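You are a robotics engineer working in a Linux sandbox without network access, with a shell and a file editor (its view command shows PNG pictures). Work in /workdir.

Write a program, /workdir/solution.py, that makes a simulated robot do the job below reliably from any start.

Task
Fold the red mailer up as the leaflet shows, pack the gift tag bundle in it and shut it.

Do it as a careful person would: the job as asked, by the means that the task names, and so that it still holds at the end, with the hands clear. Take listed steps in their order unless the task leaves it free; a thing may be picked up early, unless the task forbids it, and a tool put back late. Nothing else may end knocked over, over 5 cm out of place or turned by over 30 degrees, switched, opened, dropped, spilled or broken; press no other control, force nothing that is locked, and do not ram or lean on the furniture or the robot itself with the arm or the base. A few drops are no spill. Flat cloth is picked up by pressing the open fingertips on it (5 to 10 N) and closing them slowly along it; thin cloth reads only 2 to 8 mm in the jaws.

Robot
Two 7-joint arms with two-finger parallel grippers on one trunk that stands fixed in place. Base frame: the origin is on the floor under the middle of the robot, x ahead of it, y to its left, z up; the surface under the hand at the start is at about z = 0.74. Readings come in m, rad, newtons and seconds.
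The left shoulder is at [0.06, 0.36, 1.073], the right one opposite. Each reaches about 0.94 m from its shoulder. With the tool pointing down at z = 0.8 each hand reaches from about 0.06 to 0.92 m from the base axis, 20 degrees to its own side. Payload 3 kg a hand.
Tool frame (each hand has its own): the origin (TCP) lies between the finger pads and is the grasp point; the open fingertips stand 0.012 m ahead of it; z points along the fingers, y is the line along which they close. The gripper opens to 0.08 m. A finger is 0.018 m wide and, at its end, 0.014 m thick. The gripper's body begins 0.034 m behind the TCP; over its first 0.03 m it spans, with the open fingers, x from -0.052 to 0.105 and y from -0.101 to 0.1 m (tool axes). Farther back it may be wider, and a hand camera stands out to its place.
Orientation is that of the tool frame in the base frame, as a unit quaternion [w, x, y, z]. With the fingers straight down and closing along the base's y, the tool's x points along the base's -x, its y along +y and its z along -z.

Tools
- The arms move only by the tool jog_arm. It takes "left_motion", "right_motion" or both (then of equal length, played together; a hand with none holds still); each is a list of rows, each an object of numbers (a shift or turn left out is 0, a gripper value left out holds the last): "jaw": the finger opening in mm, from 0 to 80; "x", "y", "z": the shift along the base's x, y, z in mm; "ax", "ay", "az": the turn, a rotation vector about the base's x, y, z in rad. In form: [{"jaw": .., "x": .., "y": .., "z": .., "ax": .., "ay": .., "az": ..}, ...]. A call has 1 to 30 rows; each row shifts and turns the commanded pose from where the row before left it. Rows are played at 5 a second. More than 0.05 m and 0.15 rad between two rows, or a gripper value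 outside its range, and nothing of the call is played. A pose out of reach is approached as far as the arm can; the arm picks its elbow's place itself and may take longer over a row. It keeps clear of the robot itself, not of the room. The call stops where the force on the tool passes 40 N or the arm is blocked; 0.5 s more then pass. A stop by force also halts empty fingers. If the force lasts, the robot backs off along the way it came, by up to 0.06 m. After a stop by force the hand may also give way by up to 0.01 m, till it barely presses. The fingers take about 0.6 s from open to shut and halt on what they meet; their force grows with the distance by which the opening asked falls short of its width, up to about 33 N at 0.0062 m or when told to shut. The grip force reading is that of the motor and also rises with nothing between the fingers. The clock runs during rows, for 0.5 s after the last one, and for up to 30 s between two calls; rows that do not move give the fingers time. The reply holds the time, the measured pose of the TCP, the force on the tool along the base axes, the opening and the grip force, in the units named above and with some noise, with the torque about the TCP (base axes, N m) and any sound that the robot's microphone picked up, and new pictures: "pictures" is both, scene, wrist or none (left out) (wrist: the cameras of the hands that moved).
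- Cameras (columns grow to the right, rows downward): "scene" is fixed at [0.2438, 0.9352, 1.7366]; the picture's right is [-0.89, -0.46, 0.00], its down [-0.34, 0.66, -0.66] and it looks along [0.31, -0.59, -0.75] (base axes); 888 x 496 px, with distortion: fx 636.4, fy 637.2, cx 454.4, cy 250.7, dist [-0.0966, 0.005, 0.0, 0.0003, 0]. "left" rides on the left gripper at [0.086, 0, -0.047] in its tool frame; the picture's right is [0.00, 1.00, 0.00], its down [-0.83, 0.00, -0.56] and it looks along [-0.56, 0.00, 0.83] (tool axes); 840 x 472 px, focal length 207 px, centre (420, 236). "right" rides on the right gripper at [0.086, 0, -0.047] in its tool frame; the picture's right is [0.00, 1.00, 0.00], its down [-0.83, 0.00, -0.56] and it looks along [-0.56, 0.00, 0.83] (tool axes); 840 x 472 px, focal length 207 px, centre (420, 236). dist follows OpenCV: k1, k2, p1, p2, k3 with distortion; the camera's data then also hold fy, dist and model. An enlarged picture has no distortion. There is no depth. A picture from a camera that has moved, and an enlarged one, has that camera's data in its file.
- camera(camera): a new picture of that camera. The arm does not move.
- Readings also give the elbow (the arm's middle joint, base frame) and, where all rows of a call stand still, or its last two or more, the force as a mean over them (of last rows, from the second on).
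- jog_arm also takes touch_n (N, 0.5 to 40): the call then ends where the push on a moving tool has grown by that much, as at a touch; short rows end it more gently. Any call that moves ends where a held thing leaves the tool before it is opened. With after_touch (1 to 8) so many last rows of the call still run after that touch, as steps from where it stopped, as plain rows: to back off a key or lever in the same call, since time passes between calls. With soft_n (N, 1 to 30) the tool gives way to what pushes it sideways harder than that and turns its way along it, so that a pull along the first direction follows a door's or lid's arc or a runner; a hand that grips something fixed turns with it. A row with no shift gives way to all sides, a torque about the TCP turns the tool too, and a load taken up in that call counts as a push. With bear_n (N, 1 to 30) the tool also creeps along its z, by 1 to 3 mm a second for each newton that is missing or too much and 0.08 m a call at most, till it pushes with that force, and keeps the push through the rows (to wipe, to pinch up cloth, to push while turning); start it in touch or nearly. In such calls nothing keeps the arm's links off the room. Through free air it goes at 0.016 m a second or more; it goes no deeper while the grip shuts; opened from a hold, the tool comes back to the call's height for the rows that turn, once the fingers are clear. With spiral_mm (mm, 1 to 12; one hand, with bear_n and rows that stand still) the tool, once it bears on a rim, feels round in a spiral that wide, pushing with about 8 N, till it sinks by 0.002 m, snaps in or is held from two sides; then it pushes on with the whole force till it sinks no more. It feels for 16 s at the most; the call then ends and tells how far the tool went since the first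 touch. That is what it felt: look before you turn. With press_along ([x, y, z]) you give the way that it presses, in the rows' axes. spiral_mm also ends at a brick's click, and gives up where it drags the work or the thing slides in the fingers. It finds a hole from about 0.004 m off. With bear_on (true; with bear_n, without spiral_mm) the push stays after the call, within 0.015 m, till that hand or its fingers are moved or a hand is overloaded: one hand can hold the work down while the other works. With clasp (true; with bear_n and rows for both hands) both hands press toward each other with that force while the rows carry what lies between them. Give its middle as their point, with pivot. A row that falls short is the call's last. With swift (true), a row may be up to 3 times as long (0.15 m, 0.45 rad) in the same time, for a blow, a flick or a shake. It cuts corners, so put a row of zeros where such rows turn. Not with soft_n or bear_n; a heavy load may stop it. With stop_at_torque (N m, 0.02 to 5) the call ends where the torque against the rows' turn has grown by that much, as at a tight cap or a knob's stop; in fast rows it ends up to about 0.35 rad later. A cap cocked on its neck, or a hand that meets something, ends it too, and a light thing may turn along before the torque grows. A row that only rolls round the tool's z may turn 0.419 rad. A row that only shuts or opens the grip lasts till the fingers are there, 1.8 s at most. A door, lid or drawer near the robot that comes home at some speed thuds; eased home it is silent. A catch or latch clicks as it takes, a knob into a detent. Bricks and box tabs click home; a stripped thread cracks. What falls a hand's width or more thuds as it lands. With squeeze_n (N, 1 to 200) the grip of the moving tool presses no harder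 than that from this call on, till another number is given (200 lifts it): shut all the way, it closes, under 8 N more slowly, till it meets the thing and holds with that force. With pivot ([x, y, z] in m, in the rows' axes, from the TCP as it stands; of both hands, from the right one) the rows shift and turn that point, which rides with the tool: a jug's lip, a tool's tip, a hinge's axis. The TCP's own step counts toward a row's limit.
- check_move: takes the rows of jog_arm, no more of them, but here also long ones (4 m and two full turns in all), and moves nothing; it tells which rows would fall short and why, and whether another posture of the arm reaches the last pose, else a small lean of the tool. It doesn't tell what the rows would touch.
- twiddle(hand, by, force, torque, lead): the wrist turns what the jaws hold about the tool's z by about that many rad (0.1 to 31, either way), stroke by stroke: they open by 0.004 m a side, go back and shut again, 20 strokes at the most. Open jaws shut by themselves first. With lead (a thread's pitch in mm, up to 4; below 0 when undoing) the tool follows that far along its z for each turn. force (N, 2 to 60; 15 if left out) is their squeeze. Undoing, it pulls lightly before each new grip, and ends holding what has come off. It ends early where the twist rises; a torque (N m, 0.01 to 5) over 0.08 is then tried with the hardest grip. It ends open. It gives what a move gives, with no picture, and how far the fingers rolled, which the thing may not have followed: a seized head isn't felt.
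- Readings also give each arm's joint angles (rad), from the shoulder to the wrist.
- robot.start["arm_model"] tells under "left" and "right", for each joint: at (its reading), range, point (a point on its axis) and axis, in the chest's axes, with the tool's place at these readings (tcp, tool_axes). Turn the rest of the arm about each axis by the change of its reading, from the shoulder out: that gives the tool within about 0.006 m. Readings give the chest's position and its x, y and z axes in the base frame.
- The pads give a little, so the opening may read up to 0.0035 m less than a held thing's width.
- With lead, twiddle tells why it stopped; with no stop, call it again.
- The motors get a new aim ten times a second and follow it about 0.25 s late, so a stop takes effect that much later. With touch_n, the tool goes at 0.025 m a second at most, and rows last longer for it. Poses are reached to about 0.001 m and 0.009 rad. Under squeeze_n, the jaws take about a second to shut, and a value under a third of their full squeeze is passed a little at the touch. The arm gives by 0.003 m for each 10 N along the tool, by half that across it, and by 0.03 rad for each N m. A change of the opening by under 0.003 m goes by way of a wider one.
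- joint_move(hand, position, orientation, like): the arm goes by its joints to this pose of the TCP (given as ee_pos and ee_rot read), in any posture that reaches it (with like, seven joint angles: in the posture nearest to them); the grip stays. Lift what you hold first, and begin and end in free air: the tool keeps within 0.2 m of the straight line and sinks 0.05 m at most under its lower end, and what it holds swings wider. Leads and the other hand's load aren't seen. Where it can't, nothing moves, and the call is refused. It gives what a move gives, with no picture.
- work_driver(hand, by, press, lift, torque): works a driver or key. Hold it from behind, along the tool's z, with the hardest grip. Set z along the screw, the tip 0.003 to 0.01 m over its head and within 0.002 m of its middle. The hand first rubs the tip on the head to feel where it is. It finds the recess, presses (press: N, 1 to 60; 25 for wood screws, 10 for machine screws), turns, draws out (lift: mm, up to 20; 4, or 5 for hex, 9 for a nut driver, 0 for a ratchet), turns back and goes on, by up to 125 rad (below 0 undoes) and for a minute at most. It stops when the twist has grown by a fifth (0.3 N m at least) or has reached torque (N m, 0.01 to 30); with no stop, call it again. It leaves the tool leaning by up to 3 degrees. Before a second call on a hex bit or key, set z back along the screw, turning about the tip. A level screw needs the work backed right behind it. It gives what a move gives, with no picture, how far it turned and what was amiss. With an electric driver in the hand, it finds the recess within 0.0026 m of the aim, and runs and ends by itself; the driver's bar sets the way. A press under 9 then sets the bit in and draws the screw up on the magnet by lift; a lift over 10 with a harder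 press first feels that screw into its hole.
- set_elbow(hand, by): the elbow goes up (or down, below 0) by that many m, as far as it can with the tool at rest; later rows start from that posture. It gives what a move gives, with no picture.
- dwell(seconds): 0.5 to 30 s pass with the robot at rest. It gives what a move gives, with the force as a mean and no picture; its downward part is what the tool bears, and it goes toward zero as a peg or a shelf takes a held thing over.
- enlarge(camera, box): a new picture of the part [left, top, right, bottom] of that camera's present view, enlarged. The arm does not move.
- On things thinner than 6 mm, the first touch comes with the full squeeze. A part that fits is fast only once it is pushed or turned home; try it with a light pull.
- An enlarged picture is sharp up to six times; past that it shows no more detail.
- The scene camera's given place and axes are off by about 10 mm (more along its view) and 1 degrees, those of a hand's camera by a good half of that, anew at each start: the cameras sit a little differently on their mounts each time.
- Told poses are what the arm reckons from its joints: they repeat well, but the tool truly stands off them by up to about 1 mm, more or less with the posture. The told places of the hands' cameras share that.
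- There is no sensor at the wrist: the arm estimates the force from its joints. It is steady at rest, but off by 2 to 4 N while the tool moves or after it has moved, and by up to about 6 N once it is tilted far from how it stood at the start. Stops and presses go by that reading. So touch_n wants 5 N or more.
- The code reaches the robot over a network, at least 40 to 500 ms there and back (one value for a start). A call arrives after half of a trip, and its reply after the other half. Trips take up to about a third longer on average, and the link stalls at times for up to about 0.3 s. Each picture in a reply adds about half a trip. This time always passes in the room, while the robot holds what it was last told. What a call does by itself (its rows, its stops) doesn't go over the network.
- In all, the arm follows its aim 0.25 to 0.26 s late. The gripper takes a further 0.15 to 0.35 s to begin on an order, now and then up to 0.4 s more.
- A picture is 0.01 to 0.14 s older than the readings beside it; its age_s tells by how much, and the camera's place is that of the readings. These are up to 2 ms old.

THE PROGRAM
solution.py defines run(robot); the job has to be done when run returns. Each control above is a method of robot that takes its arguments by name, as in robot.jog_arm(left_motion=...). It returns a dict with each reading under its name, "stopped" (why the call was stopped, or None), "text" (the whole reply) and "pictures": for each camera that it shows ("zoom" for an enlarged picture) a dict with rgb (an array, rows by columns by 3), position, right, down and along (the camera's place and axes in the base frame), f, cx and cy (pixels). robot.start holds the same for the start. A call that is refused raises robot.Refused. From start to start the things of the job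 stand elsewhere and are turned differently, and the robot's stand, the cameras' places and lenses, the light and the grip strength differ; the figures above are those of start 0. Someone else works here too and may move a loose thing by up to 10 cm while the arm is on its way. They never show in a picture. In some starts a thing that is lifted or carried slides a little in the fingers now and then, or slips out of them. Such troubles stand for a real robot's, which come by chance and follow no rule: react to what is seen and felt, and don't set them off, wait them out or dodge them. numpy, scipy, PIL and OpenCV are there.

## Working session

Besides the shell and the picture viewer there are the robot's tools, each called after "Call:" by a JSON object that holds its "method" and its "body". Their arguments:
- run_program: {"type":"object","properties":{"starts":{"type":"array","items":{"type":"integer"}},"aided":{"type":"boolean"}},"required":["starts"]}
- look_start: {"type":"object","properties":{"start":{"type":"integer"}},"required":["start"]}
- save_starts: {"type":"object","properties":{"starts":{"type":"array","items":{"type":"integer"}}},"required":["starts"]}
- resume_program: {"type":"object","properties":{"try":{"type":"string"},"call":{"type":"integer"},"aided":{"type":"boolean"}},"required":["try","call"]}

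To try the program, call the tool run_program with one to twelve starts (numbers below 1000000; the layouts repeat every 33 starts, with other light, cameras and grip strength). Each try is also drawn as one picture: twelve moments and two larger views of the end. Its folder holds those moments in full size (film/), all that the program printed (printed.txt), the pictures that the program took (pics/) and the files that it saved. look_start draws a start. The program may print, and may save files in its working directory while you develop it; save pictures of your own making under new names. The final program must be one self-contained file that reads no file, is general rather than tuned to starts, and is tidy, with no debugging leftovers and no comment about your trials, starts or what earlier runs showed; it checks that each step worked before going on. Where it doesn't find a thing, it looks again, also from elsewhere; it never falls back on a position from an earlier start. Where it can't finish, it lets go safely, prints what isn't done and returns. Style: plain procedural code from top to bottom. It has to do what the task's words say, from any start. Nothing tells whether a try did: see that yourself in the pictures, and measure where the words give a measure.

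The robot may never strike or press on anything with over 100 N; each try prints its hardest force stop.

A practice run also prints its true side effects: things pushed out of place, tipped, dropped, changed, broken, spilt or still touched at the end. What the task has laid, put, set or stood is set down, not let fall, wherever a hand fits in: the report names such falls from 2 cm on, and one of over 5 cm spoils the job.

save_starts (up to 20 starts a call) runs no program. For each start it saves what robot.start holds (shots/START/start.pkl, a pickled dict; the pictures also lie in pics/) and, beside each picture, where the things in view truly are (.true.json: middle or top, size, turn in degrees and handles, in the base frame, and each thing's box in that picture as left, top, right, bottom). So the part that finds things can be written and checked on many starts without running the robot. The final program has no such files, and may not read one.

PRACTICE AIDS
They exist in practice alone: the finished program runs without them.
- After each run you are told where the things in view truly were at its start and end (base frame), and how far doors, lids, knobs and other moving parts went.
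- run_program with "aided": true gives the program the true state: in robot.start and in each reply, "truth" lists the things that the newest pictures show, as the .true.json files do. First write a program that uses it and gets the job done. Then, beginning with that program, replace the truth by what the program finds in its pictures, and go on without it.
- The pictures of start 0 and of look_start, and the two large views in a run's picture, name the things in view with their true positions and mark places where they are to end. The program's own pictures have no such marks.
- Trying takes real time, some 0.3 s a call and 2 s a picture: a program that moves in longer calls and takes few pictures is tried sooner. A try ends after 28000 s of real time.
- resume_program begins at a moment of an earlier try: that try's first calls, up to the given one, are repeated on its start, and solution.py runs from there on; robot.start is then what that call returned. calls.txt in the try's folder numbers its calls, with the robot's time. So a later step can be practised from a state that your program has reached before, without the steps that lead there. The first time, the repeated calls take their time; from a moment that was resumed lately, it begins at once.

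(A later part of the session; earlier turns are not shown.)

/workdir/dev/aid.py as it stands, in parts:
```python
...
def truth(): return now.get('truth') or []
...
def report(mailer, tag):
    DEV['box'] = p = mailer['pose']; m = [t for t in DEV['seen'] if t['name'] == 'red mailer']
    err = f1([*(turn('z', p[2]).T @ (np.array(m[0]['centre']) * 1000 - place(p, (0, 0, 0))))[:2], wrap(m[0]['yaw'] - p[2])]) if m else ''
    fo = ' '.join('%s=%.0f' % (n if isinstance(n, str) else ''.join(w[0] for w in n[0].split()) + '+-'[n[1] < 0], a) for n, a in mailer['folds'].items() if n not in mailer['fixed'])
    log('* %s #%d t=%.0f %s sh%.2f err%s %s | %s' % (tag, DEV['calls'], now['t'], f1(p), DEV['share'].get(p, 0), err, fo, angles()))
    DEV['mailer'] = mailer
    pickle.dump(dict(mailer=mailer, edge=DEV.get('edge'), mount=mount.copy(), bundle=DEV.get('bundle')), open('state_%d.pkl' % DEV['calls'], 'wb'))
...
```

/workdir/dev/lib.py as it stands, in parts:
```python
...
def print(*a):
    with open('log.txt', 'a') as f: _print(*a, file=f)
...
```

```bash
cd /workdir && cat src/d_job.py dev/aid.py dev/build.py
```

```text
# ---------------------------------------------------------------- looking

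def photograph(robot):
    note(robot.camera(camera='right'))
    return make_view(now['pictures']['right'])


def look(robot, target, height, az):
    """Picture of the mat round a target, with the right hand's camera standing toward az of it."""
    spot = np.array(target[:2]) + (0.38 * height - 86) * turn('z', az)[:2, 0] - SHOULDER['right']
    spot = SHOULDER['right'] + spot * min(1, 710 / np.linalg.norm(spot))
    travel(robot, {'right': way((*spot, 0), (0, 0, height - 47), az, spot=TCP, jaw=80)})
    return photograph(robot)


def survey(robot):
    """Find the blank and the table's edge, and true up the camera on the blank from several sides."""
    for target in ((660, 0), (700, 150), (600, -100)):
        views = [look(robot, target, 420, 180)]
        pose = search_mailer(views[0], {}, np.array(target), range(-180, 180, 6))
        views += [look(robot, pose, 300, -90), look(robot, (target[0] - 100, pose[1]), 400, 0), look(robot, pose, 275, -60)]
        mount[:] = 0
        pose, _, share = fit_mailer(views, pose, {}, calibrate=True)
        edge = find_table_edge(views[2])
        if share > 0.8 and edge:
            return dict(pose=pose, folds={}, fixed={}), edge
    raise Unfinished('the blank or the edge of the table was not found; nothing is done')


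def observe(robot, mailer, *outcomes):
    """Measure the mailer's pose and folds; outcomes are the folds that the last step may have left."""
    pose = mailer['pose']
    for height, aside in ((300, 0), (300, 0), (420, 40), (300, -40), (420, -60), (300, 20)):
        view = look(robot, pose, height, -110 + wrap(2 * (pose[2] + 110)) / 2 + aside)
        fits = []
        for outcome in (*outcomes, {}):
            folds = {**mailer['folds'], **outcome, **mailer['fixed']}
            rough = search_mailer(view, folds, np.array(pose[:2]), pose[2] + np.arange(-120, 121, 6))
            fit = fit_mailer([view], rough, folds, [name for name in folds if name not in mailer['fixed']])
            fits.append((mismatch(view, *fit[:2]), *fit))
        _, found, folds, share = min(fits, key=lambda fit: fit[0])
        if share > 0.6 and apart(found, pose) < 90:
            mailer.update(pose=found, folds=folds)
            return park(robot, 'right')
        if share > 0.4:
            pose = found
    raise Unfinished('the mailer could not be made out')


def locate_bundle(robot, edge, about):
    """Look for the bundle where it should be, then over the whole mat."""
    for target, height, az, radius in ((about, 300, 180, 170), ((edge + 260, -100), 420, 180, 330), ((edge + 220, -200), 420, -90, 330),
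                                       ((edge + 220, 150), 420, -90, 350)):
        bundle = find_bundle(look(robot, target, height, az), edge, target, radius)
        if bundle is not None:
            return bundle
    raise Unfinished('the gift tag bundle was not found')


def fetch_bundle(robot, edge, bundle, route, height, floor):
    """Move the bundle, drawing it into reach first if need be, and see where it lies then."""
    if np.linalg.norm(bundle[:2] - SHOULDER['right']) > REACH:
        attempt(robot, draw_bundle_in, bundle)
        return locate_bundle(robot, edge, bundle)
    moved = attempt(robot, move_bundle, bundle, edge, route, height, floor)
    return locate_bundle(robot, edge, route[-1] if moved else bundle)


# ---------------------------------------------------------------- the job

def lies_at(mailer, goal, along_x=8, along_y=25, twist=5):
    pose = mailer['pose']
    return abs(pose[0] - goal[0]) < along_x and abs(pose[1] - goal[1]) < along_y and abs(wrap(pose[2] - goal[2])) < twist


def fold(mailer, name):
    return mailer['folds'].get(name, 0)


def carry_to(robot, mailer, goal, edge, *limits):
    for _ in until(lambda: lies_at(mailer, goal, *limits), 3, 'the mailer could not be shifted'):
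        if attempt(robot, carry, mailer['pose'], goal, edge):
            mailer['pose'] = goal
        observe(robot, mailer)


def clear_bundle(robot, mailer, edge):
    """Set the bundle aside if it lies where the blank has to turn; returns where it is."""
    corners = np.vstack(panel_corners(mailer['pose'], {}))
    aside = np.array([edge + 60, min(-245, corners[corners[:, 0] < edge + 150, 1].min(initial=0) - 60), 0])
    bundle = locate_bundle(robot, edge, (edge + 280, mailer['pose'][1] - 230))
    for _ in until(lambda: bundle[1] < -290 or np.hypot(*(bundle - aside)[:2]) < 40, 5, 'the bundle could not be moved out of the way'):
        bundle = fetch_bundle(robot, edge, bundle, [aside], 45, 0)
    return bundle


def fold_up(robot, mailer, edge):
    """Leaflet steps 2 to 5: front and back wall, the four ears, one side wall, the other."""
    goal = (edge + 59, 60, -90)
    for _ in until(lambda: fold(mailer, 'front') > 65, 3, 'the front wall is not up'):
        for _ in until(lambda: lies_at(mailer, goal) or fold(mailer, 'front') > 10, 7, 'the blank could not be slid to the edge'):
            stroke = plan_stroke(mailer['pose'], goal, edge)
            if attempt(robot, slide_blank, *stroke, edge):
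                mailer['pose'] = stroke[2][-1]
            observe(robot, mailer)
        attempt(robot, raise_front_wall, mailer['pose'])
        observe(robot, mailer, {'front': 80}, {'front': 40})
    for _ in until(lambda: fold(mailer, 'back') > 68, 3, 'the back wall is not up'):
        carry_to(robot, mailer, (edge + 100, 70, 25), edge)
        attempt(robot, raise_back_wall, mailer['pose'])
        observe(robot, mailer, {'back': 80, 'lid': 0, 'flap': 0}, {'back': 40, 'lid': 0, 'flap': 0})
    goal = (max(edge + 155, 640), 40, -90)
    for side in (1, -1):
        front, back = ('front ear', side), ('back ear', side)
        for _ in until(lambda: min(fold(mailer, front), fold(mailer, back)) > 45, 3, 'the ears are not folded in'):
            carry_to(robot, mailer, goal, edge, 20, 30, 8)
            attempt(robot, fold_ears, mailer['pose'], side)
            observe(robot, mailer, {front: 70, back: 70}, {front: 70}, {back: 70})
    for side in (-1, 1):
        wall = [(name, side) for name in ('outer', 'ridge', 'inner')]
        heard.clear()
        for _ in until(lambda: wall[0] in mailer['fixed'], 3, 'a side wall is not locked'):
            carry_to(robot, mailer, goal, edge, 20, 30, 8)
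            attempt(robot, close_side, mailer['pose'], side, fold(mailer, wall[0]) < 20, side < 0)
            if heard.count('click') >= 2:
                mailer['fixed'].update(dict.fromkeys([*wall, ('front ear', side), ('back ear', side), 'front'], 90))
            observe(robot, mailer, *(dict.fromkeys(wall, angle) for angle in (90, 45)), {wall[0]: 25})


def pack(robot, mailer, edge, bundle):
    def inside():
        u, v = (bundle[:2] - mailer['pose'][:2]) @ turn('z', mailer['pose'][2])[:2, :2]
        room = np.array([72, 49.5]) - abs(turn('z', bundle[2] - mailer['pose'][2])[:2, :2]) @ (40.5, 24.5)
        return abs(u) < room[0] and abs(v) < room[1]
    bundle = locate_bundle(robot, edge, bundle)
    for _ in until(inside, 5, 'the gift tag bundle is not in the mailer'):
        box = mailer['pose']
        route = [(*place(box, point)[:2], box[2] + 90) for point in ((260, -30, 0), (0, 0, 0))]
        bundle = fetch_bundle(robot, edge, bundle, route, 84, 1.6)
        observe(robot, mailer)


def shut(robot, mailer, edge):
    """Leaflet steps 6 and 7: the wings, then the lid with its tuck flap."""
    for side in (1, -1):
        wing = ('wing', side)
        for _ in until(lambda: wing in mailer['fixed'], 3, 'a wing of the lid is not folded'):
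            carry_to(robot, mailer, (max(edge + 155, 640), 40, -90), edge, 20, 30, 8)
            if attempt(robot, fold_wing, mailer['pose'], side):
                mailer['fixed'][wing] = 97
            observe(robot, mailer, {wing: 60})
    for _ in until(lambda: fold(mailer, 'lid') > 85 and fold(mailer, 'flap') > 80, 4, 'the lid is not shut'):
        carry_to(robot, mailer, (edge + 165, 40, 0), edge, 30, 40, 12)
        attempt(robot, shut_lid, mailer['pose'])
        observe(robot, mailer, {'lid': 90, 'flap': 90}, {'lid': 75, 'flap': 100}, {'lid': 50, 'flap': 60}, {'lid': 25, 'flap': 25})


def run(robot):
    note(robot.start)
    aim.update({hand: measured(hand) for hand in HANDS})
    left = ['folding', 'packing', 'shutting']
    try:
        park(robot, 'left')
        mailer, edge = survey(robot)
        bundle = clear_bundle(robot, mailer, edge)
        observe(robot, mailer)
        fold_up(robot, mailer, edge)
        left.pop(0)
        pack(robot, mailer, edge, bundle)
        left.pop(0)
        shut(robot, mailer, edge)
        print('The mailer is folded, packed and shut.')
    except (Unfinished, Blocked, robot.Refused) as fault:
        back_out(robot)
        print(f"Not done: {', '.join(left)} ({str(fault) or 'an arm was blocked'}).")

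# ---------------------------------------------------------------- development aids
import builtins, sys, pickle, traceback
np.set_printoptions(precision=1, suppress=True, linewidth=200)
DEV = {'box': (600, 0, -90), 'th': {}, 'calls': 0, 'last': ''}
def log(*a):
    with open('log.txt', 'a') as f: builtins.print(*a, file=f)
def f1(v): return '[' + ' '.join('%.1f' % x for x in v) + ']'
def f0(v): return '[' + ' '.join('%.0f' % x for x in v) + ']'
def short(n): return ''.join(w[0] if w not in ('wing', 'wall') else w[:2] for w in n.split()[2:])
def truth(): return now.get('truth') or []
def angles(): return ' '.join(sorted('%s=%.0f' % (short(t['name']), t['now']) for t in truth() if 'now' in t and 'mailer' in t['name'] and abs(t['now']) > 0.9))
def say(tag):
    box = DEV['box']; B = turn('z', box[2]); c = place(box, (0, 0, 0))
    m = [t for t in truth() if t['name'] == 'red mailer']
    mm = (f0(B.T @ (np.array(m[0]['centre']) * 1000 - c)) + ' y%.0f t%.0f' % (wrap(m[0]['yaw'] - box[2]), m[0]['tilt'])) if m else ''
    hs = ''
    for h in HANDS:
        p, R = measured(h); q = B.T @ (p + R @ np.array(TIP, float) - c)
        if q[2] < 200: hs += ' %s%s f%s' % (h[0].upper(), f1(q), f0(B.T @ np.array(now[h + '_wrist_force']))) + (' w%.1f' % (1000 * now[h + '_width']) if now[h + '_grip_force'] > 4 else '')
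    log('%s #%d t=%.0f%s | %s %s' % (tag, DEV['calls'], now['t'], hs, angles(), mm))
class Counted:
    def __init__(s, robot): s._r = robot
    def __getattr__(s, n):
        f = getattr(s._r, n)
        if n not in ('jog_arm', 'camera', 'enlarge', 'dwell', 'check_move', 'joint_move', 'set_elbow'): return f
        def g(**k):
            DEV['calls'] += 1; r = f(**k); now.update(r)
            fr = sys._getframe(1)
            while fr.f_code.co_name in ('move', 'photograph', 'go'): fr = fr.f_back
            name = fr.f_code.co_name
            if n == 'jog_arm' and (r['stopped'] or name not in ('travel', 'let_go')): say('  %s:%d' % (name, fr.f_lineno - fr.f_code.co_firstlineno))
            if r['stopped']: log('* STOPPED', r['stopped'][:90], *('[' + ' '.join('%.2f' % x for x in now[h + '_joint angles']) + ']' for h in HANDS))
            for l in sorted(set(r['text'].split('\n'))):
                if l.startswith('heard') or 'short' in l: log('*  >', l[:130])
            return r
        return g
_observe, _attempt, _survey, _find, _fit, _run = observe, attempt, survey, find_bundle, fit_mailer, run
def fit_mailer(views, *a, **k):
    r = _fit(views, *a, **k); DEV['share'][r[0]] = r[2]; DEV['seen'] = truth(); return r
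DEV['share'] = {}
def report(mailer, tag):
    DEV['box'] = p = mailer['pose']; m = [t for t in DEV['seen'] if t['name'] == 'red mailer']
    err = f1([*(turn('z', p[2]).T @ (np.array(m[0]['centre']) * 1000 - place(p, (0, 0, 0))))[:2], wrap(m[0]['yaw'] - p[2])]) if m else ''
    fo = ' '.join('%s=%.0f' % (n if isinstance(n, str) else ''.join(w[0] for w in n[0].split()) + '+-'[n[1] < 0], a) for n, a in mailer['folds'].items() if n not in mailer['fixed'])
    log('* %s #%d t=%.0f %s sh%.2f err%s %s | %s' % (tag, DEV['calls'], now['t'], f1(p), DEV['share'].get(p, 0), err, fo, angles()))
    DEV['mailer'] = mailer
    pickle.dump(dict(mailer=mailer, edge=DEV.get('edge'), mount=mount.copy(), bundle=DEV.get('bundle')), open('state_%d.pkl' % DEV['calls'], 'wb'))
def observe(robot, mailer, *o):
    _observe(robot, mailer, *o); report(mailer, 'seen')
def survey(robot):
    mailer, DEV['edge'] = _survey(robot); report(mailer, 'survey edge %.1f mount %s' % (DEV['edge'], f1(mount))); return mailer, DEV['edge']
def find_bundle(*a):
    b = _find(*a); t = [t for t in truth() if t['name'] == 'gift tag bundle']
    if b is not None: DEV['bundle'] = b
    log('* bundle #%d' % DEV['calls'], None if b is None else f1(b), ('true ' + f0([*np.array(t[0]['centre']) * 1000, wrap(2 * t[0]['yaw']) / 2])) if t else ''); return b
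def attempt(robot, step, *d):
    ok = _attempt(robot, step, *d)
    if not ok: log('* BLOCKED', step.__name__)
    if step.__name__ == STOP_AFTER or (not ok and STOP_ON_BLOCK): DEV['halt'] = True
    return ok
_until = until
def until(*a):
    for _ in _until(*a):
        if DEV.get('halt'): raise Unfinished('dev halt')
        yield
def run(robot):
    robot = Counted(robot)
    if not STATE: return _run(robot)
    DEV['calls'] = FROM; note(robot.start); aim.update({h: measured(h) for h in HANDS})
    st = pickle.loads(STATE); mount[:] = st['mount']; mailer, edge = st['mailer'], st['edge']; DEV.update(box=mailer['pose'], edge=edge, bundle=st['bundle'])
    try:
        if ('outer', 1) not in mailer['fixed']: fold_up(robot, mailer, edge)
        if ('wing', 1) not in mailer['fixed']: pack(robot, mailer, edge, st['bundle'])
        shut(robot, mailer, edge); print('done')
    except (Unfinished, Blocked) as e: print('not done', e)
"""build.py [final] [from=RUN:CALL] [stop=step] [block=1] [x=file]"""
import sys, glob, runpy, os
os.chdir('/workdir'); a = dict(x.split('=') if '=' in x else (x, 1) for x in sys.argv[1:])
s = ''.join(open(f).read() for f in sorted(glob.glob('src/*.py')))
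if 'final' not in a:
    st, call = None, 0
    if 'from' in a:
        r, call = a['from'].split(':'); st = open('runs/%s/state_%s.pkl' % (r, call), 'rb').read()
    s += open('dev/aid.py').read() + 'STATE = %r\nFROM = %s\nSTOP_AFTER = %r\nSTOP_ON_BLOCK = %r\n' % (st, call, a.get('stop'), 'block' in a)
    if 'x' in a: s += open('dev/' + a['x']).read()
open('solution.py', 'w').write(s); assert runpy.run_path('solution.py')['run']
```

```bash
cd /workdir && cat dev/dry.py dev/kin.py dev/lg.sh dev/mont.py dev/vt1.py; ls runs/049_start2 runs/049_start2/pics; cat runs/049_start2/log.txt | head -30; nproc
```

```text
"""kinematic dry run of a built program: reach, joint margins, arm-arm and table clearance per call"""
import sys, numpy as np, pickle, os
sys.path.insert(0, '/workdir/dev'); import kin
from scipy.spatial.transform import Rotation as Rot
def segdist(a, b, c, d):
    t = np.linspace(0, 1, 12)[:, None]; P = a + t * (b - a); Q = c + t * (d - c)
    return np.sqrt(((P[:, None] - Q[None]) ** 2).sum(-1)).min()
def ball(c, r):
    k = np.arange(26) + .5; z = 1 - 2 * k / 26; a = k * 2.39996
    return c + 1.05 * r * np.c_[np.sqrt(1 - z * z) * np.cos(a), np.sqrt(1 - z * z) * np.sin(a), z]
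def arm_parts(h, q, jaw):
    P, R, pts, axs = kin.fk(h, q, True); parts = kin.hand_world(P, R, jaw)
    w = pts[5]; a6 = axs[5]; a5 = axs[4] * np.sign((w - pts[3]) @ axs[4])
    parts['wrist'] = np.vstack([ball(w - a6 * 10, 52), ball(w + a6 * 75, 50)])
    parts['wrist2'] = np.vstack([ball(w, 50), ball(P - R[:, 2] * 207, 48)])
    parts['fore'] = np.vstack([ball(w + a6 * 75, 45), ball(w - a5 * 250, 60)])
    parts['elbow'] = np.vstack([ball(w - a5 * 250, 62), ball(pts[3], 75)])
    return parts
class Refused(Exception): pass
class Dry:
    dry = True; Refused = Refused
    def __init__(s, k=15, edge=390, box=None, verbose=True):
        st = pickle.load(open('/workdir/shots/%d/start.pkl' % k, 'rb')); s.edge = edge; s.verbose = verbose
        s.q = {h: np.array(st[h + '_joint angles']) for h in ('left', 'right')}
        s.pose = {h: kin.fk(h, s.q[h]) for h in s.q}; s.jaw = {h: 80. for h in s.q}; s.t = 0; s.n = 0; s.box = box
        s.start = s.reply(); s.worst = {}; s.obst = None
    def reply(s):
        r = dict(t=s.t, stopped=None, text='', pictures={})
        for h in s.q:
            p, R = s.pose[h]; x, y, z, w = Rot.from_matrix(R).as_quat()
            r.update({h + '_ee_pos': p / 1000, h + '_ee_rot': [w, x, y, z], h + '_wrist_force': [0, 0, 0], h + '_wrist_torque': [0, 0, 0], h + '_width': s.jaw[h] / 1000, h + '_grip_force': 0, h + '_joint angles': s.q[h]})
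        return r
    def dwell(s, seconds): s.t += seconds; return s.reply()
    def jog_arm(s, left_motion=None, right_motion=None, **kw):
        rows = {h: m for h, m in (('left', left_motion), ('right', right_motion)) if m}; s.n += 1
        N = len(next(iter(rows.values()))); res = dict(arms=(999, ''), table=(999, ''), joint=(9, ''), reach=(0, ''))
        for i in range(N):
            for h, m in rows.items():
                r = m[i]; p, R = s.pose[h]; d = np.array([r.get(k, 0) for k in 'xyz']); a = np.array([r.get(k, 0) for k in ('ax', 'ay', 'az')])
                assert np.linalg.norm(d) <= 50.01 and np.linalg.norm(a) <= 0.1501
                s.pose[h] = (p + d, Rot.from_rotvec(a).as_matrix() @ R); s.jaw[h] = r.get('jaw', s.jaw[h])
                s.q[h], err, mar = kin.ik(h, *s.pose[h], s.q[h])
                j = int(np.argmin(np.minimum(s.q[h] - kin.LO, kin.HI - s.q[h])))
                res['joint'] = min(res['joint'], (round(mar, 2), '%s j%d' % (h[0], j + 1))); res['reach'] = min(res['reach'], (-round(err), h[0]))
            if i % 2 and i != N - 1: continue
            A = {h: arm_parts(h, s.q[h], s.jaw[h]) for h in s.q}
            d, pair = kin.clearance(A['left'], A['right']); res['arms'] = min(res['arms'], (round(d), '%s/%s' % pair))
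            slabs = dict(table=kin.boxpts((s.edge, s.edge + 600), (-900, 900), (600, 740)), stand=kin.boxpts((-200, 185), (-520, 520), (600, 745)),
                         leaflet=np.array([[x, y, z] for y in (-400, 500) for x, z in ((s.edge + 440, 740), (s.edge + 560, 1020), (s.edge + 600, 740))], float))
            for h in rows:
                d, pair = kin.clearance(A[h], slabs, skip=(('f+', 'table'), ('f-', 'table'))); res['table'] = min(res['table'], (round(d), '%s %s/%s' % (h[0], *pair)))
        s.t += N * 0.2 + 0.7
        for k, v in res.items(): s.worst[k] = min(s.worst.get(k, v), v)
        return s.reply()
    def report(s, tag, *a):
        res = s.worst; s.worst = {}
        if not res: return
        lim = dict(arms=18, table=9, joint=0.1, reach=-1)
        bad = [k for k in res if res[k][0] < lim[k]]
        if s.verbose or bad: print('%s %s: %s' % ('!!' if bad else '  ', tag, ' '.join('%s=%s(%s)' % (k, *res[k]) for k in (res if s.verbose else bad))))
def load(path='/workdir/solution.py'):
    g = {}; exec(compile(open(path).read(), path, 'exec'), g); g['log'] = print; return g
def go(edge, box, verbose=False, k=15):
    print('----', edge, box); g = load(); r = Dry(k, edge, box, verbose); g['say'] = r.report; g['run'](r); r.report('end'); print('t=%.0f' % r.t); return r
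import numpy as np, pickle
from scipy.spatial.transform import Rotation as Rot
from scipy.optimize import least_squares
from scipy.spatial import cKDTree, ConvexHull
AM = pickle.load(open('/workdir/shots/0/start.pkl','rb'))['arm_model']
CH = np.array([0,0,1073.])
def rod(a,t):
    K=np.array([[0,-a[2],a[1]],[a[2],0,-a[0]],[-a[1],a[0],0]]); return np.eye(3)+np.sin(t)*K+(1-np.cos(t))*K@K
def fk(h,q,full=False):
    m=AM[h]; R=np.eye(3); t=np.zeros(3); pts=[]; axs=[]
    for i in range(7):
        a=np.array(m['axis'][i]); a/=np.linalg.norm(a); p=np.array(m['point'][i])*1000
        pts.append(R@p+t+CH); axs.append(R@a)
        Ri=rod(a,q[i]-m['at'][i]); t=t+R@(p-Ri@p); R=R@Ri
    P=R@(np.array(m['tcp'])*1000)+t+CH; Rt=R@np.array(m['tool_axes']).T
    return (P,Rt,np.array(pts),np.array(axs)) if full else (P,Rt)
LO=np.array(AM['left']['range'])[:,0]; HI=np.array(AM['left']['range'])[:,1]
def ik(h,p,R,q0=None,w3=1.0):
    """damped IK keeping j3 small; limits ignored, margin reported"""
    q=np.array([0.3,0.4,0.1,2.0,0,0.7,0.]) if q0 is None else np.array(q0,float)
    for it in range(100):
        P,Rt,pts,axs=fk(h,q,True)
        e=np.r_[(p-P)/300,Rot.from_matrix(R@Rt.T).as_rotvec()]
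        J=np.vstack([np.cross(axs,P-pts).T/300,axs.T])
        Jp=J.T@np.linalg.inv(J@J.T+1e-4*np.eye(6))
        g=np.zeros(7); g[2]=-(q[2]-0.1)*0.5*w3
        g+=-2*np.clip(q-(HI-0.25),0,None)+2*np.clip(LO+0.25-q,0,None)
        dq=Jp@e+(np.eye(7)-np.linalg.pinv(J)@J)@g*0.5
        n=np.abs(dq).max(); q=q+dq*min(1,0.3/max(n,1e-9)); q[3]=max(q[3],0.47)
        if n<1e-4: break
    P,Rt=fk(h,q); err=np.linalg.norm(p-P)
    if q0 is None:
        if q[6]>HI[6]+0.28: q[6]-=2*np.pi
        if q[6]<LO[6]-0.28: q[6]+=2*np.pi
    return q,err,min((q-LO).min(),(HI-q).min())
def boxpts(x,y,z): return np.array([[a,b,c] for a in x for b in y for c in z],float)
def hand_parts(jaw):
    j=jaw/2; P={}
    for s,n in ((1,'f+'),(-1,'f-')):
        P[n]=np.vstack([boxpts((-9,9),(s*j,s*(j+13.5)),(12,)),boxpts((-10.5,10.5),(s*j,s*(j+25.5)),(-24,-35))])
    P['body']=np.vstack([boxpts((-17,17),(-98,98),(-34.5,)),boxpts((-20,20),(-104,104),(-46,-110)),boxpts((-32,32),(-32,32),(-100,))])
    P['block']=boxpts((-53,-28),(-18,18),(-44,-87))
    P['cam']=np.array([[x,y,z] for x,z in ((74,-62),(94,-47),(114,-72),(94,-88)) for y in (-16,16)],float)
    P['stalk']=np.array([[x,y,z] for x,z in ((28,-90),(32,-102),(80,-69),(86,-81)) for y in (-7,7)],float)
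    a=np.linspace(0,2*np.pi,12,endpoint=False)
    P['l7']=np.array([[46*np.cos(t),46*np.sin(t),z] for t in a for z in (-108,-160)])
    P['grip']=boxpts((-25,25),(-100,100),(-108,-135))
    P['l6']=np.array([[54*np.cos(t),54*np.sin(t),z] for t in a for z in (-155,-265)])
    return P
def hand_world(p,R,jaw): return {k:v@R.T+p for k,v in hand_parts(jaw).items()}
def gjk(A,B):
    """distance between convex point sets (0 when they overlap), Gilbert's iteration with simplex QP"""
    from scipy.optimize import nnls
    D=(A[:,None,:]-B[None,:,:]).reshape(-1,3)
    M=np.vstack([D.T,np.full(len(D),1e4)]); x,_=nnls(M,np.array([0,0,0,1e4]),maxiter=2000)
    return np.linalg.norm(D.T@x/x.sum())
def clearance(PA,PB,skip=()):
    best=(1e9,None)
    c=[]
    for a,A in PA.items():
        for b,B in PB.items():
            if (a,b) in skip or a in skip or b in skip: continue
            gap=np.linalg.norm(np.maximum(0,np.maximum(A.min(0)-B.max(0),B.min(0)-A.max(0))))
            c.append((gap,a,b))
    for gap,a,b in sorted(c):
        if gap>=best[0]: break
        d=gjk(PA[a],PB[b])
        if d<best[0]: best=(d,(a,b))
    return best
if __name__=='__main__':
    print(fk('left',[0.264,0.799,0.159,1.798,0.829,0.532,1.162]))
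    P,R=fk('left',[0.264,0.799,0.159,1.798,0.829,0.532,1.162]); print(ik('left',P,R))
    P,R=fk('right',[0.415,0.569,0.162,2.232,-0.251,0.358,0.841]); print(P,ik('right',P,R))
#!/bin/bash
d=$(ls -d /workdir/runs/*|tail -1); cat $d/log.txt|sed -E 's/ [lr](be|fe|iwa|owa|wat)=(8[789]|9[0123])//g'|cut -c1-${1:-200}; tail -3 $d/printed.txt | grep -v "^$" | cut -c1-200
import sys,glob
from PIL import Image, ImageDraw
# usage: mont.py cols width files...
cols=int(sys.argv[1]); w=int(sys.argv[2]); fs=sys.argv[3:]
ims=[Image.open(f).convert('RGB') for f in fs]
h=max(int(im.size[1]*w/im.size[0]) for im in ims)
W=Image.new('RGB',(w*cols,h*((len(ims)+cols-1)//cols)))
for i,(im,f) in enumerate(zip(ims,fs)):
    im=im.resize((w,int(im.size[1]*w/im.size[0])),Image.LANCZOS)
    d=ImageDraw.Draw(im); d.rectangle([0,0,7*len(f.split('/')[-1]),12],fill=(0,0,0)); d.text((2,0),f.split('/')[-1],fill=(255,255,0))
    W.paste(im,((i%cols)*w,(i//cols)*h))
W.save('/tmp/m.png')
import pickle, numpy as np, cv2, time, sys
g={}; exec(open('src/a_core.py').read()+open('src/b_sight.py').read(),g); globals().update(g)
np.set_printoptions(precision=1,suppress=True,linewidth=200)
T=pickle.load(open('dev/truth.pkl','rb')); P=pickle.load(open('dev/poses.pkl','rb')); print(P[0],P[15])
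for k in range(33):
    s=pickle.load(open('shots/%d/start.pkl'%k,'rb')); v=make_view(s['pictures']['right']); t0=time.time()
    p=search_mailer(v,{},np.array([600,50.]),range(-180,180,6)); t1=time.time()
    q,_,share=fit_mailer([v],p,{}); t2=time.time()
    e=find_table_edge(v); b=search_bundle(v,e or 450,(700,-100),400)
    print(k,np.array(p),np.array(q),'%.2f'%share,'edge',e and round(e),'bundle %.2f'%b[0],np.array(b[1:3])-T[k][1][:2],round(wrap(2*(b[3]-T[k][1][3]))/2),'%.1f %.1f %.1f'%(t1-t0,t2-t1,time.time()-t2))
runs/049_start2:
calls.txt
film
film.png
log.txt
pics
printed.txt
solution.py

runs/049_start2/pics:
000_left.json
000_left.png
000_right.json
000_right.png
000_scene.json
000_scene.png
003_right.json
003_right.png
006_right.json
006_right.png
008_right.json
008_right.png
011_right.json
011_right.png
013_right.json
013_right.png
014_scene.json
014_scene.png
box [529.0 228.7 25.1] 1.00 mount [1.3 3.8 -1.6 0.5 -0.2 -0.3] edge 396.6 bundle [0.8 722.0 16.0 60.0] [-3.0 0.0 2.0]
true box [529.3 228.7 25.0] off [0.3 -0.0 -0.1]
2
```

View /workdir/start0/pics/000_scene.png

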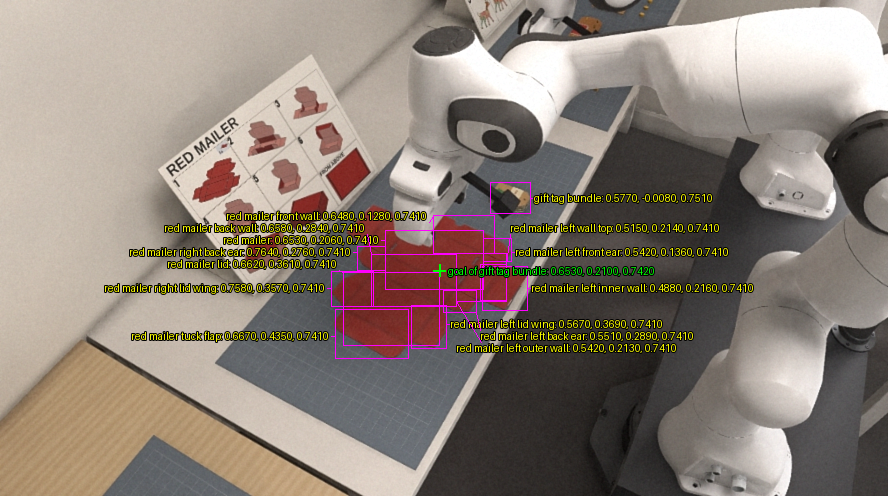

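```bash
cd /workdir && cat > dev/dry2.py <<'EOF'
"""dry run of the whole job with ideal vision"""
import sys, glob, pickle, numpy as np
sys.path.insert(0, '/workdir/dev'); import dry
np.set_printoptions(precision=0, suppress=True, linewidth=200)
T = pickle.load(open('/workdir/dev/truth.pkl', 'rb')); P = pickle.load(open('/workdir/dev/poses.pkl', 'rb'))
class R(dry.Dry):
    grip = {}
    def reply(s):
        r = super().reply()
        for h in s.q:
            if s.jaw[h] == 0: r[h + '_grip_force'] = 30; r[h + '_width'] = s.grip.get('w', 0.0035)
        r['text'] = 'heard: click, click'
        return r
    def jog_arm(s, **k):
        r = super().jog_arm(**k); fr = sys._getframe(1); names = []
        while fr and fr.f_code.co_name not in ('attempt', 'run'):
            if fr.f_code.co_name not in ('move', 'go'): names.append('%s:%d' % (fr.f_code.co_name, fr.f_lineno - fr.f_code.co_firstlineno))
            fr = fr.f_back
        s.report('<'.join(names[:3])); return r
def load():
    g = {}; exec(compile(''.join(open(f).read() for f in sorted(glob.glob('/workdir/src/*.py'))), 'sol', 'exec'), g); return g
def go(k, edge, box, bundle, verbose=False):
    print('----', k, edge, np.array(box), np.array(bundle)); g = load(); r = R(k, edge, None, verbose); W = dict(bundle=np.array(bundle, float))
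    g['photograph'] = lambda robot: None
    def survey(robot):
        for a in (((660, 0), 420, 180), (box, 300, -90), ((560, box[1]), 400, 0), (box, 275, -60)): g['look'](robot, *a)
        return dict(pose=box, folds={}, fixed={}), edge
    def observe(robot, m, *o):
        g['look'](robot, m['pose'], 300, -110 + g['wrap'](2 * (m['pose'][2] + 110)) / 2); g['park'](robot, 'right')
        if o: m['folds'].update(o[0])
        m['folds'].update(m['fixed'])
    att = g['attempt']
    def attempt(robot, step, *d):
        R.grip['w'] = 0.0486 if step.__name__ == 'move_bundle' else 0.0035
        if step.__name__ == 'move_bundle': pass
        ok = att(robot, step, *d)
        if step.__name__ == 'move_bundle': W['bundle'] = np.array(d[2][-1], float)
        if step.__name__ == 'draw_bundle_in':
            b = W['bundle']; inw = g['SHOULDER']['right'] - b[:2]; b[:2] += inw / np.linalg.norm(inw) * (np.linalg.norm(inw) - 765 + 45)
        if step.__name__ == 'slide_blank': print('   stroke', d[0], d[1], np.array(d[2][-1]), len(d[2]))
        if not ok: print('BLOCKED', step.__name__)
        if verbose is None: print(step.__name__, 't=%.0f' % r.t)
        return ok
    g.update(survey=survey, observe=observe, attempt=attempt, find_bundle=lambda *a: W['bundle'].copy())
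    g['run'](r); print('t=%.0f calls %d' % (r.t, r.n)); return r
if __name__ == '__main__':
    for k in map(int, sys.argv[1:]):
        print(T[k], P[k])
EOF
python - <<'EOF'
import pickle, numpy as np
np.set_printoptions(precision=1, suppress=True, linewidth=200)
T=pickle.load(open('/workdir/dev/truth.pkl','rb')); L=pickle.load(open('/workdir/dev/layouts.pkl','rb'))
print(type(L), L[0] if not isinstance(L,dict) else list(L.items())[:2])
for k in range(33): print(k, *map(np.array,T[k]))
EOF
```

```text
<class 'dict'> [(0, {'box': array([652.8, 205.7,  -3.6]), 'bundle': array([577.,  -8., 751., 180.]), 'edge': None}), (1, {'box': array([579.4, 160.9, -93.7]), 'bundle': array([ 718., -128.,  751.,  -59.]), 'edge': None})]
0 [ 0.7  0.2 -0.1] [577.  -8. 751. 180.]
1 [ 0.6  0.2 -1.6] [ 718. -128.  751.  -59.]
2 [0.5 0.2 0.4] [ 725.   16.  751. -122.]
3 [ 0.6 -0.  -1.6] [ 798. -225.  751.  -57.]
4 [ 0.6  0.2 -2. ] [ 683.  -28.  752. -109.]
5 [ 0.7  0.1 -1.2] [729. -83. 752.  65.]
6 [ 0.6  0.  -0.2] [ 719. -180.  751.   89.]
7 [ 0.6 -0.  -1.6] [ 753. -244.  751.  155.]
8 [ 0.6 -0.  -2.2] [ 721. -182.  753.   35.]
9 [ 0.6  0.2 -0.5] [609. -99. 751. -25.]
10 [ 0.7 -0.   0.1] [ 791. -174.  751.   18.]
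11 [ 0.5 -0.1 -0.4] [ 628. -337.  751. -155.]
12 [ 0.6  0.1 -0.7] [ 634. -118.  751.  140.]
13 [ 0.6  0.1 -2.1] [ 743. -147.  751.   67.]
14 [ 0.5  0.2 -1.5] [668. -98. 751. -52.]
15 [ 0.6  0.1 -0.3] [ 664. -204.  751.   82.]
16 [ 0.6  0.1 -1.4] [ 737. -147.  751.  112.]
17 [ 0.7  0.1 -0.8] [ 831. -132.  751.  -99.]
18 [ 0.7  0.2 -0.6] [847. -64. 751. -34.]
19 [ 0.6  0.  -0.3] [ 626. -174.  751.   -8.]
20 [ 0.6 -0.1 -0.3] [ 629. -283.  751.  -47.]
21 [ 0.7  0.2 -0.5] [765. -18. 751.  25.]
22 [0.6 0.1 1.2] [ 730. -160.  751. -162.]
23 [ 0.6 -0.  -0.9] [ 845. -224.  751.   98.]
24 [0.7 0.  0.3] [ 714. -203.  751.  148.]
25 [0.6 0.1 2. ] [ 713. -109.  751.   83.]
26 [0.6 0.2 0.1] [ 670. -147.  751. -121.]
27 [ 0.6 -0.  -1.6] [ 718. -264.  751. -164.]
28 [ 0.6  0.2 -1.5] [ 712. -157.  751. -124.]
29 [ 0.6  0.  -1.4] [ 720. -236.  751.  -47.]
30 [ 0.6  0.1 -2.8] [ 681. -209.  751. -147.]
31 [ 0.5  0.1 -1.9] [ 729. -124.  751.   63.]
32 [0.7 0.1 0.4] [839. -82. 751.  45.]
```

```bash
cd /workdir && grep -h edge runs/049*/log.txt | cut -c1-120; cat > /tmp/d1.py <<'EOF'
import sys; sys.path.insert(0,'/workdir/dev'); from dry2 import *
L=pickle.load(open('/workdir/dev/layouts.pkl','rb'))
for a in sys.argv[1:]:
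    k,e=map(int,a.split(':')); b=L[k]['bundle']
    go(k,e,tuple(L[k]['box']),(b[0],b[1],(b[3]+90)%180-90),False)
EOF
(time python /tmp/d1.py 2:396 > /tmp/o1.txt 2>&1 &  python /tmp/d1.py 32:547 > /tmp/o2.txt 2>&1; wait) 2>&1 | tail -3; cat /tmp/o1.txt /tmp/o2.txt | cut -c1-170
```

```text
box [529.0 228.7 25.1] 1.00 mount [1.3 3.8 -1.6 0.5 -0.2 -0.3] edge 396.6 bundle [0.8 722.0 16.0 60.0] [-3.0 0.0 2.0]
box [590.0 -23.2 -93.6] 0.99 mount [2.5 -2.6 1.3 -0.0 -0.7 0.1] edge 447.3 bundle [0.8 792.0 -220.0 -60.0] [-6.0 5.0 -3.
box [706.9 117.0 25.7] 1.00 mount [2.3 -2.0 1.8 -0.1 -0.1 -0.6] edge 547.3 bundle [0.8 834.0 -80.0 40.0] [-5.0 2.0 -5.0]
box [618.3 -23.8 -124.0] 0.94 mount [3.1 2.3 2.2 0.1 -0.2 0.4] edge 494.1 bundle [0.8 720.0 -180.0 30.0] [-1.0 2.0 -5.0]
real	0m30.302s
user	0m29.468s
sys	0m0.207s
---- 2 396 [529. 229.  25.] [725.  16.  58.]
!! travel:5<look:4<observe:1: arms=14(grip/body)
   stroke (1, 1) (0, 0) [547.  94.  -9.] 9
   stroke (-1, 1) (0, 0) [455.  60. -90.] 14
!! raise_front_wall:10: joint=0.06(r j7)
!! raise_front_wall:11: arms=16(block/body) joint=0.01(r j7)
!! raise_front_wall:12: joint=0.03(r j7)
!! travel:5<raise_back_wall:11: joint=0.05(l j4)
!! raise_back_wall:12: table=6(l body/table) joint=0.09(l j4)
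!! raise_back_wall:13: table=6(l body/table)
!! raise_back_wall:14: joint=0.09(l j5)
!! raise_back_wall:14: arms=2(wrist/wrist)
!! raise_back_wall:17: arms=1(wrist/wrist)
!! raise_back_wall:18: arms=6(wrist/wrist)
!! raise_back_wall:19: arms=17(wrist/wrist)
!! roll_side_wall:18<close_side:2: arms=15(body/block)
!! roll_side_wall:18<close_side:2: arms=13(body/block)
!! roll_side_wall:21<close_side:2: arms=7(body/block)
!! roll_side_wall:21<close_side:2: arms=7(body/block)
!! roll_side_wall:21<close_side:2: arms=8(body/block)
!! roll_side_wall:21<close_side:2: arms=10(body/block)
!! roll_side_wall:21<close_side:2: arms=14(body/block)
!! roll_side_wall:21<close_side:2: arms=17(body/block)
!! roll_side_wall:18<close_side:2: arms=15(block/body)
!! roll_side_wall:18<close_side:2: arms=13(block/body)
!! roll_side_wall:21<close_side:2: arms=7(block/body)
!! roll_side_wall:21<close_side:2: arms=7(block/body)
!! roll_side_wall:21<close_side:2: arms=8(block/body)
!! roll_side_wall:21<close_side:2: arms=9(block/body)
!! roll_side_wall:21<close_side:2: arms=14(block/body)
!! roll_side_wall:21<close_side:2: arms=17(block/body)
The mailer is folded, packed and shut.
t=630 calls 285
---- 32 547 [707. 117.  25.] [839. -82.  45.]
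   stroke (1, 1) (24, 0) [657.  60.  -4.] 7
   stroke (-1, 1) (0, 24) [657.  60. -68.] 9
   stroke (-1, 1) (0, 0) [606.  60. -90.] 7
!! raise_front_wall:11: arms=16(block/body)
!! raise_back_wall:12: table=6(l body/table)
!! raise_back_wall:13: table=6(l body/table)
!! roll_side_wall:13<close_side:2: reach=-8(r)
!! roll_side_wall:18<close_side:2: arms=15(body/block)
!! roll_side_wall:18<close_side:2: arms=13(body/block)
!! roll_side_wall:21<close_side:2: arms=7(body/block)
!! roll_side_wall:21<close_side:2: arms=7(body/block)
!! roll_side_wall:21<close_side:2: arms=8(body/block)
!! roll_side_wall:21<close_side:2: arms=10(body/block)
!! roll_side_wall:21<close_side:2: arms=14(body/block)
!! roll_side_wall:21<close_side:2: arms=17(body/block)
!! roll_side_wall:18<close_side:2: arms=15(block/body)
!! roll_side_wall:18<close_side:2: arms=13(block/body)
!! roll_side_wall:21<close_side:2: arms=7(block/body)
!! roll_side_wall:21<close_side:2: arms=7(block/body)
!! roll_side_wall:21<close_side:2: arms=8(block/body)
!! roll_side_wall:21<close_side:2: arms=9(block/body)
!! roll_side_wall:21<close_side:2: arms=14(block/body)
!! roll_side_wall:21<close_side:2: arms=17(block/body)
The mailer is folded, packed and shut.
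t=655 calls 303
```

```bash
cd /workdir && cat >> dev/dry2.py <<'EOF'
def step(name, edge, *d, k=15):
    g = load(); r = R(k, edge, None, False); r.report = lambda *a: None; R.grip['w'] = 0.0035
    g['note'](r.start); g['aim'].update({h: g['measured'](h) for h in g['HANDS']}); g['park'](r, 'left', 'right'); r.worst = {}
    ok = g['attempt'](r, g[name], *d)
    print(name, edge, *[np.array(x) for x in d], ok, ' '.join('%s=%s(%s)' % (k, *v) for k, v in r.worst.items()), flush=True)
EOF
cat > /tmp/d2.py <<'EOF'
import sys; sys.path.insert(0,'/workdir/dev'); from dry2 import *
for e in map(int,sys.argv[1:]):
    for y in (60,100,140,180): step('raise_front_wall',e,(e+59,y,-90))
    for y,yaw in ((70,25),(120,25),(170,25),(120,15),(120,35),(220,25)): step('raise_back_wall',e,(e+100,y,yaw))
EOF
python /tmp/d2.py 395 445 > /tmp/o1.txt 2>&1 &  python /tmp/d2.py 495 547 > /tmp/o2.txt 2>&1; wait; cat /tmp/o1.txt /tmp/o2.txt | cut -c1-170
```

```text
raise_front_wall 395 [454  60 -90] True arms=16(block/body) table=13(l cam/table) joint=0.01(r j7) reach=0()
raise_front_wall 395 [454 100 -90] True arms=16(block/body) table=13(l cam/table) joint=0.09(r j7) reach=0()
raise_front_wall 395 [454 140 -90] True arms=16(block/body) table=13(l cam/table) joint=0.15(r j7) reach=0()
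raise_front_wall 395 [454 180 -90] True arms=16(block/body) table=13(l cam/table) joint=0.19(r j7) reach=0()
raise_back_wall 395 [495  70  25] True arms=1(wrist/wrist) table=6(l body/table) joint=0.05(l j4) reach=0()
raise_back_wall 395 [495 120  25] True arms=5(wrist/wrist) table=6(l body/table) joint=0.07(l j4) reach=0()
raise_back_wall 395 [495 170  25] True arms=9(wrist/wrist) table=6(l body/table) joint=0.07(l j4) reach=0()
raise_back_wall 395 [495 120  15] True arms=11(wrist/wrist) table=0(l cam/table) joint=0.18(l j4) reach=0()
raise_back_wall 395 [495 120  35] True arms=0(wrist/wrist) table=10(r cam/table) joint=-0.11(l j5) reach=0()
raise_back_wall 395 [495 220  25] True arms=15(wrist/wrist) table=6(l body/table) joint=0.06(l j4) reach=0()
raise_front_wall 445 [504  60 -90] True arms=16(block/body) table=13(l cam/table) joint=0.09(r j7) reach=0()
raise_front_wall 445 [504 100 -90] True arms=16(block/body) table=13(l cam/table) joint=0.17(r j7) reach=0()
raise_front_wall 445 [504 140 -90] True arms=16(block/body) table=13(l cam/table) joint=0.2(r j7) reach=0()
raise_front_wall 445 [504 180 -90] True arms=16(block/body) table=13(l cam/table) joint=0.23(r j7) reach=0()
raise_back_wall 445 [545  70  25] True arms=8(wrist/wrist) table=6(l body/table) joint=0.19(l j4) reach=0()
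raise_back_wall 445 [545 120  25] True arms=12(wrist/wrist) table=6(l body/table) joint=0.21(l j4) reach=0()
raise_back_wall 445 [545 170  25] True arms=17(wrist/wrist) table=6(l body/table) joint=0.22(l j4) reach=0()
raise_back_wall 445 [545 120  15] True arms=20(wrist/wrist) table=0(l cam/table) joint=0.33(l j4) reach=0()
raise_back_wall 445 [545 120  35] True arms=2(wrist/wrist) table=10(r cam/table) joint=-0.01(l j5) reach=0()
raise_back_wall 445 [545 220  25] True arms=21(block/block) table=6(l body/table) joint=0.22(l j4) reach=0()
raise_front_wall 495 [554  60 -90] True arms=16(block/body) table=13(l cam/table) joint=0.17(r j7) reach=0()
raise_front_wall 495 [554 100 -90] True arms=16(block/body) table=13(l cam/table) joint=0.21(r j7) reach=0()
raise_front_wall 495 [554 140 -90] True arms=16(block/body) table=13(l cam/table) joint=0.26(r j7) reach=0()
raise_front_wall 495 [554 180 -90] True arms=16(block/body) table=13(l cam/table) joint=0.33(r j7) reach=0()
raise_back_wall 495 [595  70  25] True arms=16(wrist/wrist) table=6(l body/table) joint=0.3(l j4) reach=0()
raise_back_wall 495 [595 120  25] True arms=19(wrist/wrist) table=6(l body/table) joint=0.31(l j4) reach=0()
raise_back_wall 495 [595 170  25] True arms=21(block/block) table=6(l body/table) joint=0.33(l j4) reach=0()
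raise_back_wall 495 [595 120  15] True arms=21(block/block) table=0(l cam/table) joint=0.39(l j4) reach=0()
raise_back_wall 495 [595 120  35] True arms=8(wrist/wrist) table=10(r cam/table) joint=0.09(l j5) reach=0()
raise_back_wall 495 [595 220  25] True arms=21(block/block) table=6(l body/table) joint=0.35(l j4) reach=0()
raise_front_wall 547 [606  60 -90] True arms=16(block/body) table=13(l cam/table) joint=0.27(r j7) reach=0()
raise_front_wall 547 [606 100 -90] True arms=16(block/body) table=13(l cam/table) joint=0.34(r j7) reach=0()
raise_front_wall 547 [606 140 -90] True arms=16(block/body) table=13(l cam/table) joint=0.41(r j7) reach=0()
raise_front_wall 547 [606 180 -90] True arms=16(block/body) table=13(l cam/table) joint=0.47(r j4) reach=0()
raise_back_wall 547 [647  70  25] True arms=21(block/block) table=6(l body/table) joint=0.37(l j4) reach=0()
raise_back_wall 547 [647 120  25] True arms=21(block/block) table=6(l body/table) joint=0.38(l j4) reach=0()
raise_back_wall 547 [647 170  25] True arms=21(block/block) table=6(l body/table) joint=0.39(l j4) reach=0()
raise_back_wall 547 [647 120  15] True arms=21(block/block) table=0(l cam/table) joint=0.44(l j4) reach=0()
raise_back_wall 547 [647 120  35] True arms=17(wrist/wrist) table=10(r cam/table) joint=0.19(l j5) reach=0()
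raise_back_wall 547 [647 220  25] True arms=5(f-/block) table=0(r cam/table) joint=0.16(r j2) reach=-57(r)
```

```bash
cd /workdir && cat > /tmp/d3.py <<'EOF'
import sys; sys.path.insert(0,'/workdir/dev'); from dry2 import *
e=int(sys.argv[1])
for y in (0,20,40):
    b=(max(e+155,640),y,-90)
    for s in (1,-1):
        step('fold_ears',e,b,s); step('close_side',e,b,s,True,s<0); step('fold_wing',e,b,s)
    step('shut_lid',e,(e+165,y,0))
EOF
python /tmp/d3.py 395 > /tmp/o1.txt 2>&1 &  python /tmp/d3.py 547 > /tmp/o2.txt 2>&1; wait; cat /tmp/o1.txt /tmp/o2.txt | cut -c1-170
```

```text
fold_ears 395 [640   0 -90] 1 True arms=50(block/body) table=25(l cam/table) joint=0.44(r j6) reach=0()
close_side 395 [640   0 -90] 1 True False True arms=7(block/body) table=22(l cam/table) joint=0.48(l j4) reach=0()
fold_wing 395 [640   0 -90] 1 True arms=47(block/f+) table=10(r body/leaflet) joint=0.49(l j4) reach=0()
fold_ears 395 [640   0 -90] -1 True arms=50(body/block) table=25(r cam/table) joint=0.43(l j4) reach=0()
close_side 395 [640   0 -90] -1 True True True arms=7(body/block) table=22(l cam/table) joint=0.49(l j4) reach=0()
fold_wing 395 [640   0 -90] -1 True arms=47(f-/block) table=10(l body/leaflet) joint=0.49(l j4) reach=0()
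shut_lid 395 [560   0   0] True arms=56(block/block) table=21(r cam/table) joint=0.46(l j4) reach=0()
fold_ears 395 [640  20 -90] 1 True arms=50(block/body) table=25(l cam/table) joint=0.45(r j4) reach=0()
close_side 395 [640  20 -90] 1 True False True arms=7(block/body) table=22(l cam/table) joint=0.48(l j4) reach=0()
fold_wing 395 [640  20 -90] 1 True arms=47(block/f+) table=10(r body/leaflet) joint=0.49(l j4) reach=0()
fold_ears 395 [640  20 -90] -1 True arms=50(body/block) table=25(r cam/table) joint=0.43(l j4) reach=0()
close_side 395 [640  20 -90] -1 True True True arms=7(body/block) table=22(l cam/table) joint=0.49(l j4) reach=0()
fold_wing 395 [640  20 -90] -1 True arms=47(f-/block) table=10(l body/leaflet) joint=0.49(l j4) reach=0()
shut_lid 395 [560  20   0] True arms=56(block/block) table=21(r cam/table) joint=0.46(l j4) reach=0()
fold_ears 395 [640  40 -90] 1 True arms=50(block/body) table=25(l cam/table) joint=0.46(r j4) reach=0()
close_side 395 [640  40 -90] 1 True False True arms=7(block/body) table=22(l cam/table) joint=0.48(l j4) reach=0()
fold_wing 395 [640  40 -90] 1 True arms=47(block/f+) table=10(r body/leaflet) joint=0.49(l j4) reach=0()
fold_ears 395 [640  40 -90] -1 True arms=50(body/block) table=25(r cam/table) joint=0.43(l j4) reach=0()
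close_side 395 [640  40 -90] -1 True True True arms=7(body/block) table=22(l cam/table) joint=0.49(l j4) reach=0()
fold_wing 395 [640  40 -90] -1 True arms=47(f-/block) table=10(l body/leaflet) joint=0.49(l j4) reach=0()
shut_lid 395 [560  40   0] True arms=55(block/block) table=21(r cam/table) joint=0.46(l j4) reach=0()
fold_ears 547 [702   0 -90] 1 True arms=50(block/body) table=25(l cam/table) joint=0.49(l j4) reach=0()
close_side 547 [702   0 -90] 1 True False True arms=7(block/body) table=22(l cam/table) joint=0.49(l j4) reach=0()
fold_wing 547 [702   0 -90] 1 True arms=47(block/f+) table=41(r cam/table) joint=0.49(l j4) reach=0()
fold_ears 547 [702   0 -90] -1 True arms=50(body/block) table=25(r cam/table) joint=0.49(l j4) reach=0()
close_side 547 [702   0 -90] -1 True True True arms=7(body/block) table=22(l cam/table) joint=0.49(l j4) reach=0()
fold_wing 547 [702   0 -90] -1 True arms=47(f-/block) table=41(l cam/table) joint=0.49(l j4) reach=0()
shut_lid 547 [712   0   0] True arms=55(block/block) table=21(r cam/table) joint=0.49(l j4) reach=0()
fold_ears 547 [702  20 -90] 1 True arms=50(block/body) table=25(l cam/table) joint=0.49(l j4) reach=0()
close_side 547 [702  20 -90] 1 True False True arms=7(block/body) table=22(l cam/table) joint=0.49(l j4) reach=0()
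fold_wing 547 [702  20 -90] 1 True arms=47(block/f+) table=41(r cam/table) joint=0.49(l j4) reach=0()
fold_ears 547 [702  20 -90] -1 True arms=50(body/block) table=25(r cam/table) joint=0.49(l j4) reach=0()
close_side 547 [702  20 -90] -1 True True True arms=7(body/block) table=22(l cam/table) joint=0.49(l j4) reach=0()
fold_wing 547 [702  20 -90] -1 True arms=47(f-/block) table=41(l cam/table) joint=0.49(l j4) reach=0()
shut_lid 547 [712  20   0] True arms=55(block/block) table=21(r cam/table) joint=0.49(l j4) reach=0()
fold_ears 547 [702  40 -90] 1 True arms=50(block/body) table=25(l cam/table) joint=0.49(l j4) reach=0()
close_side 547 [702  40 -90] 1 True False True arms=7(block/body) table=22(l cam/table) joint=0.49(l j4) reach=0()
fold_wing 547 [702  40 -90] 1 True arms=47(block/f+) table=41(r cam/table) joint=0.49(l j4) reach=0()
fold_ears 547 [702  40 -90] -1 True arms=50(body/block) table=25(r cam/table) joint=0.49(l j4) reach=0()
close_side 547 [702  40 -90] -1 True True True arms=7(body/block) table=22(l cam/table) joint=0.33(r j2) reach=-85(r)
fold_wing 547 [702  40 -90] -1 True arms=47(f-/block) table=41(l cam/table) joint=0.49(l j4) reach=0()
shut_lid 547 [712  40   0] True arms=55(block/block) table=21(r cam/table) joint=0.49(l j4) reach=0()
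```

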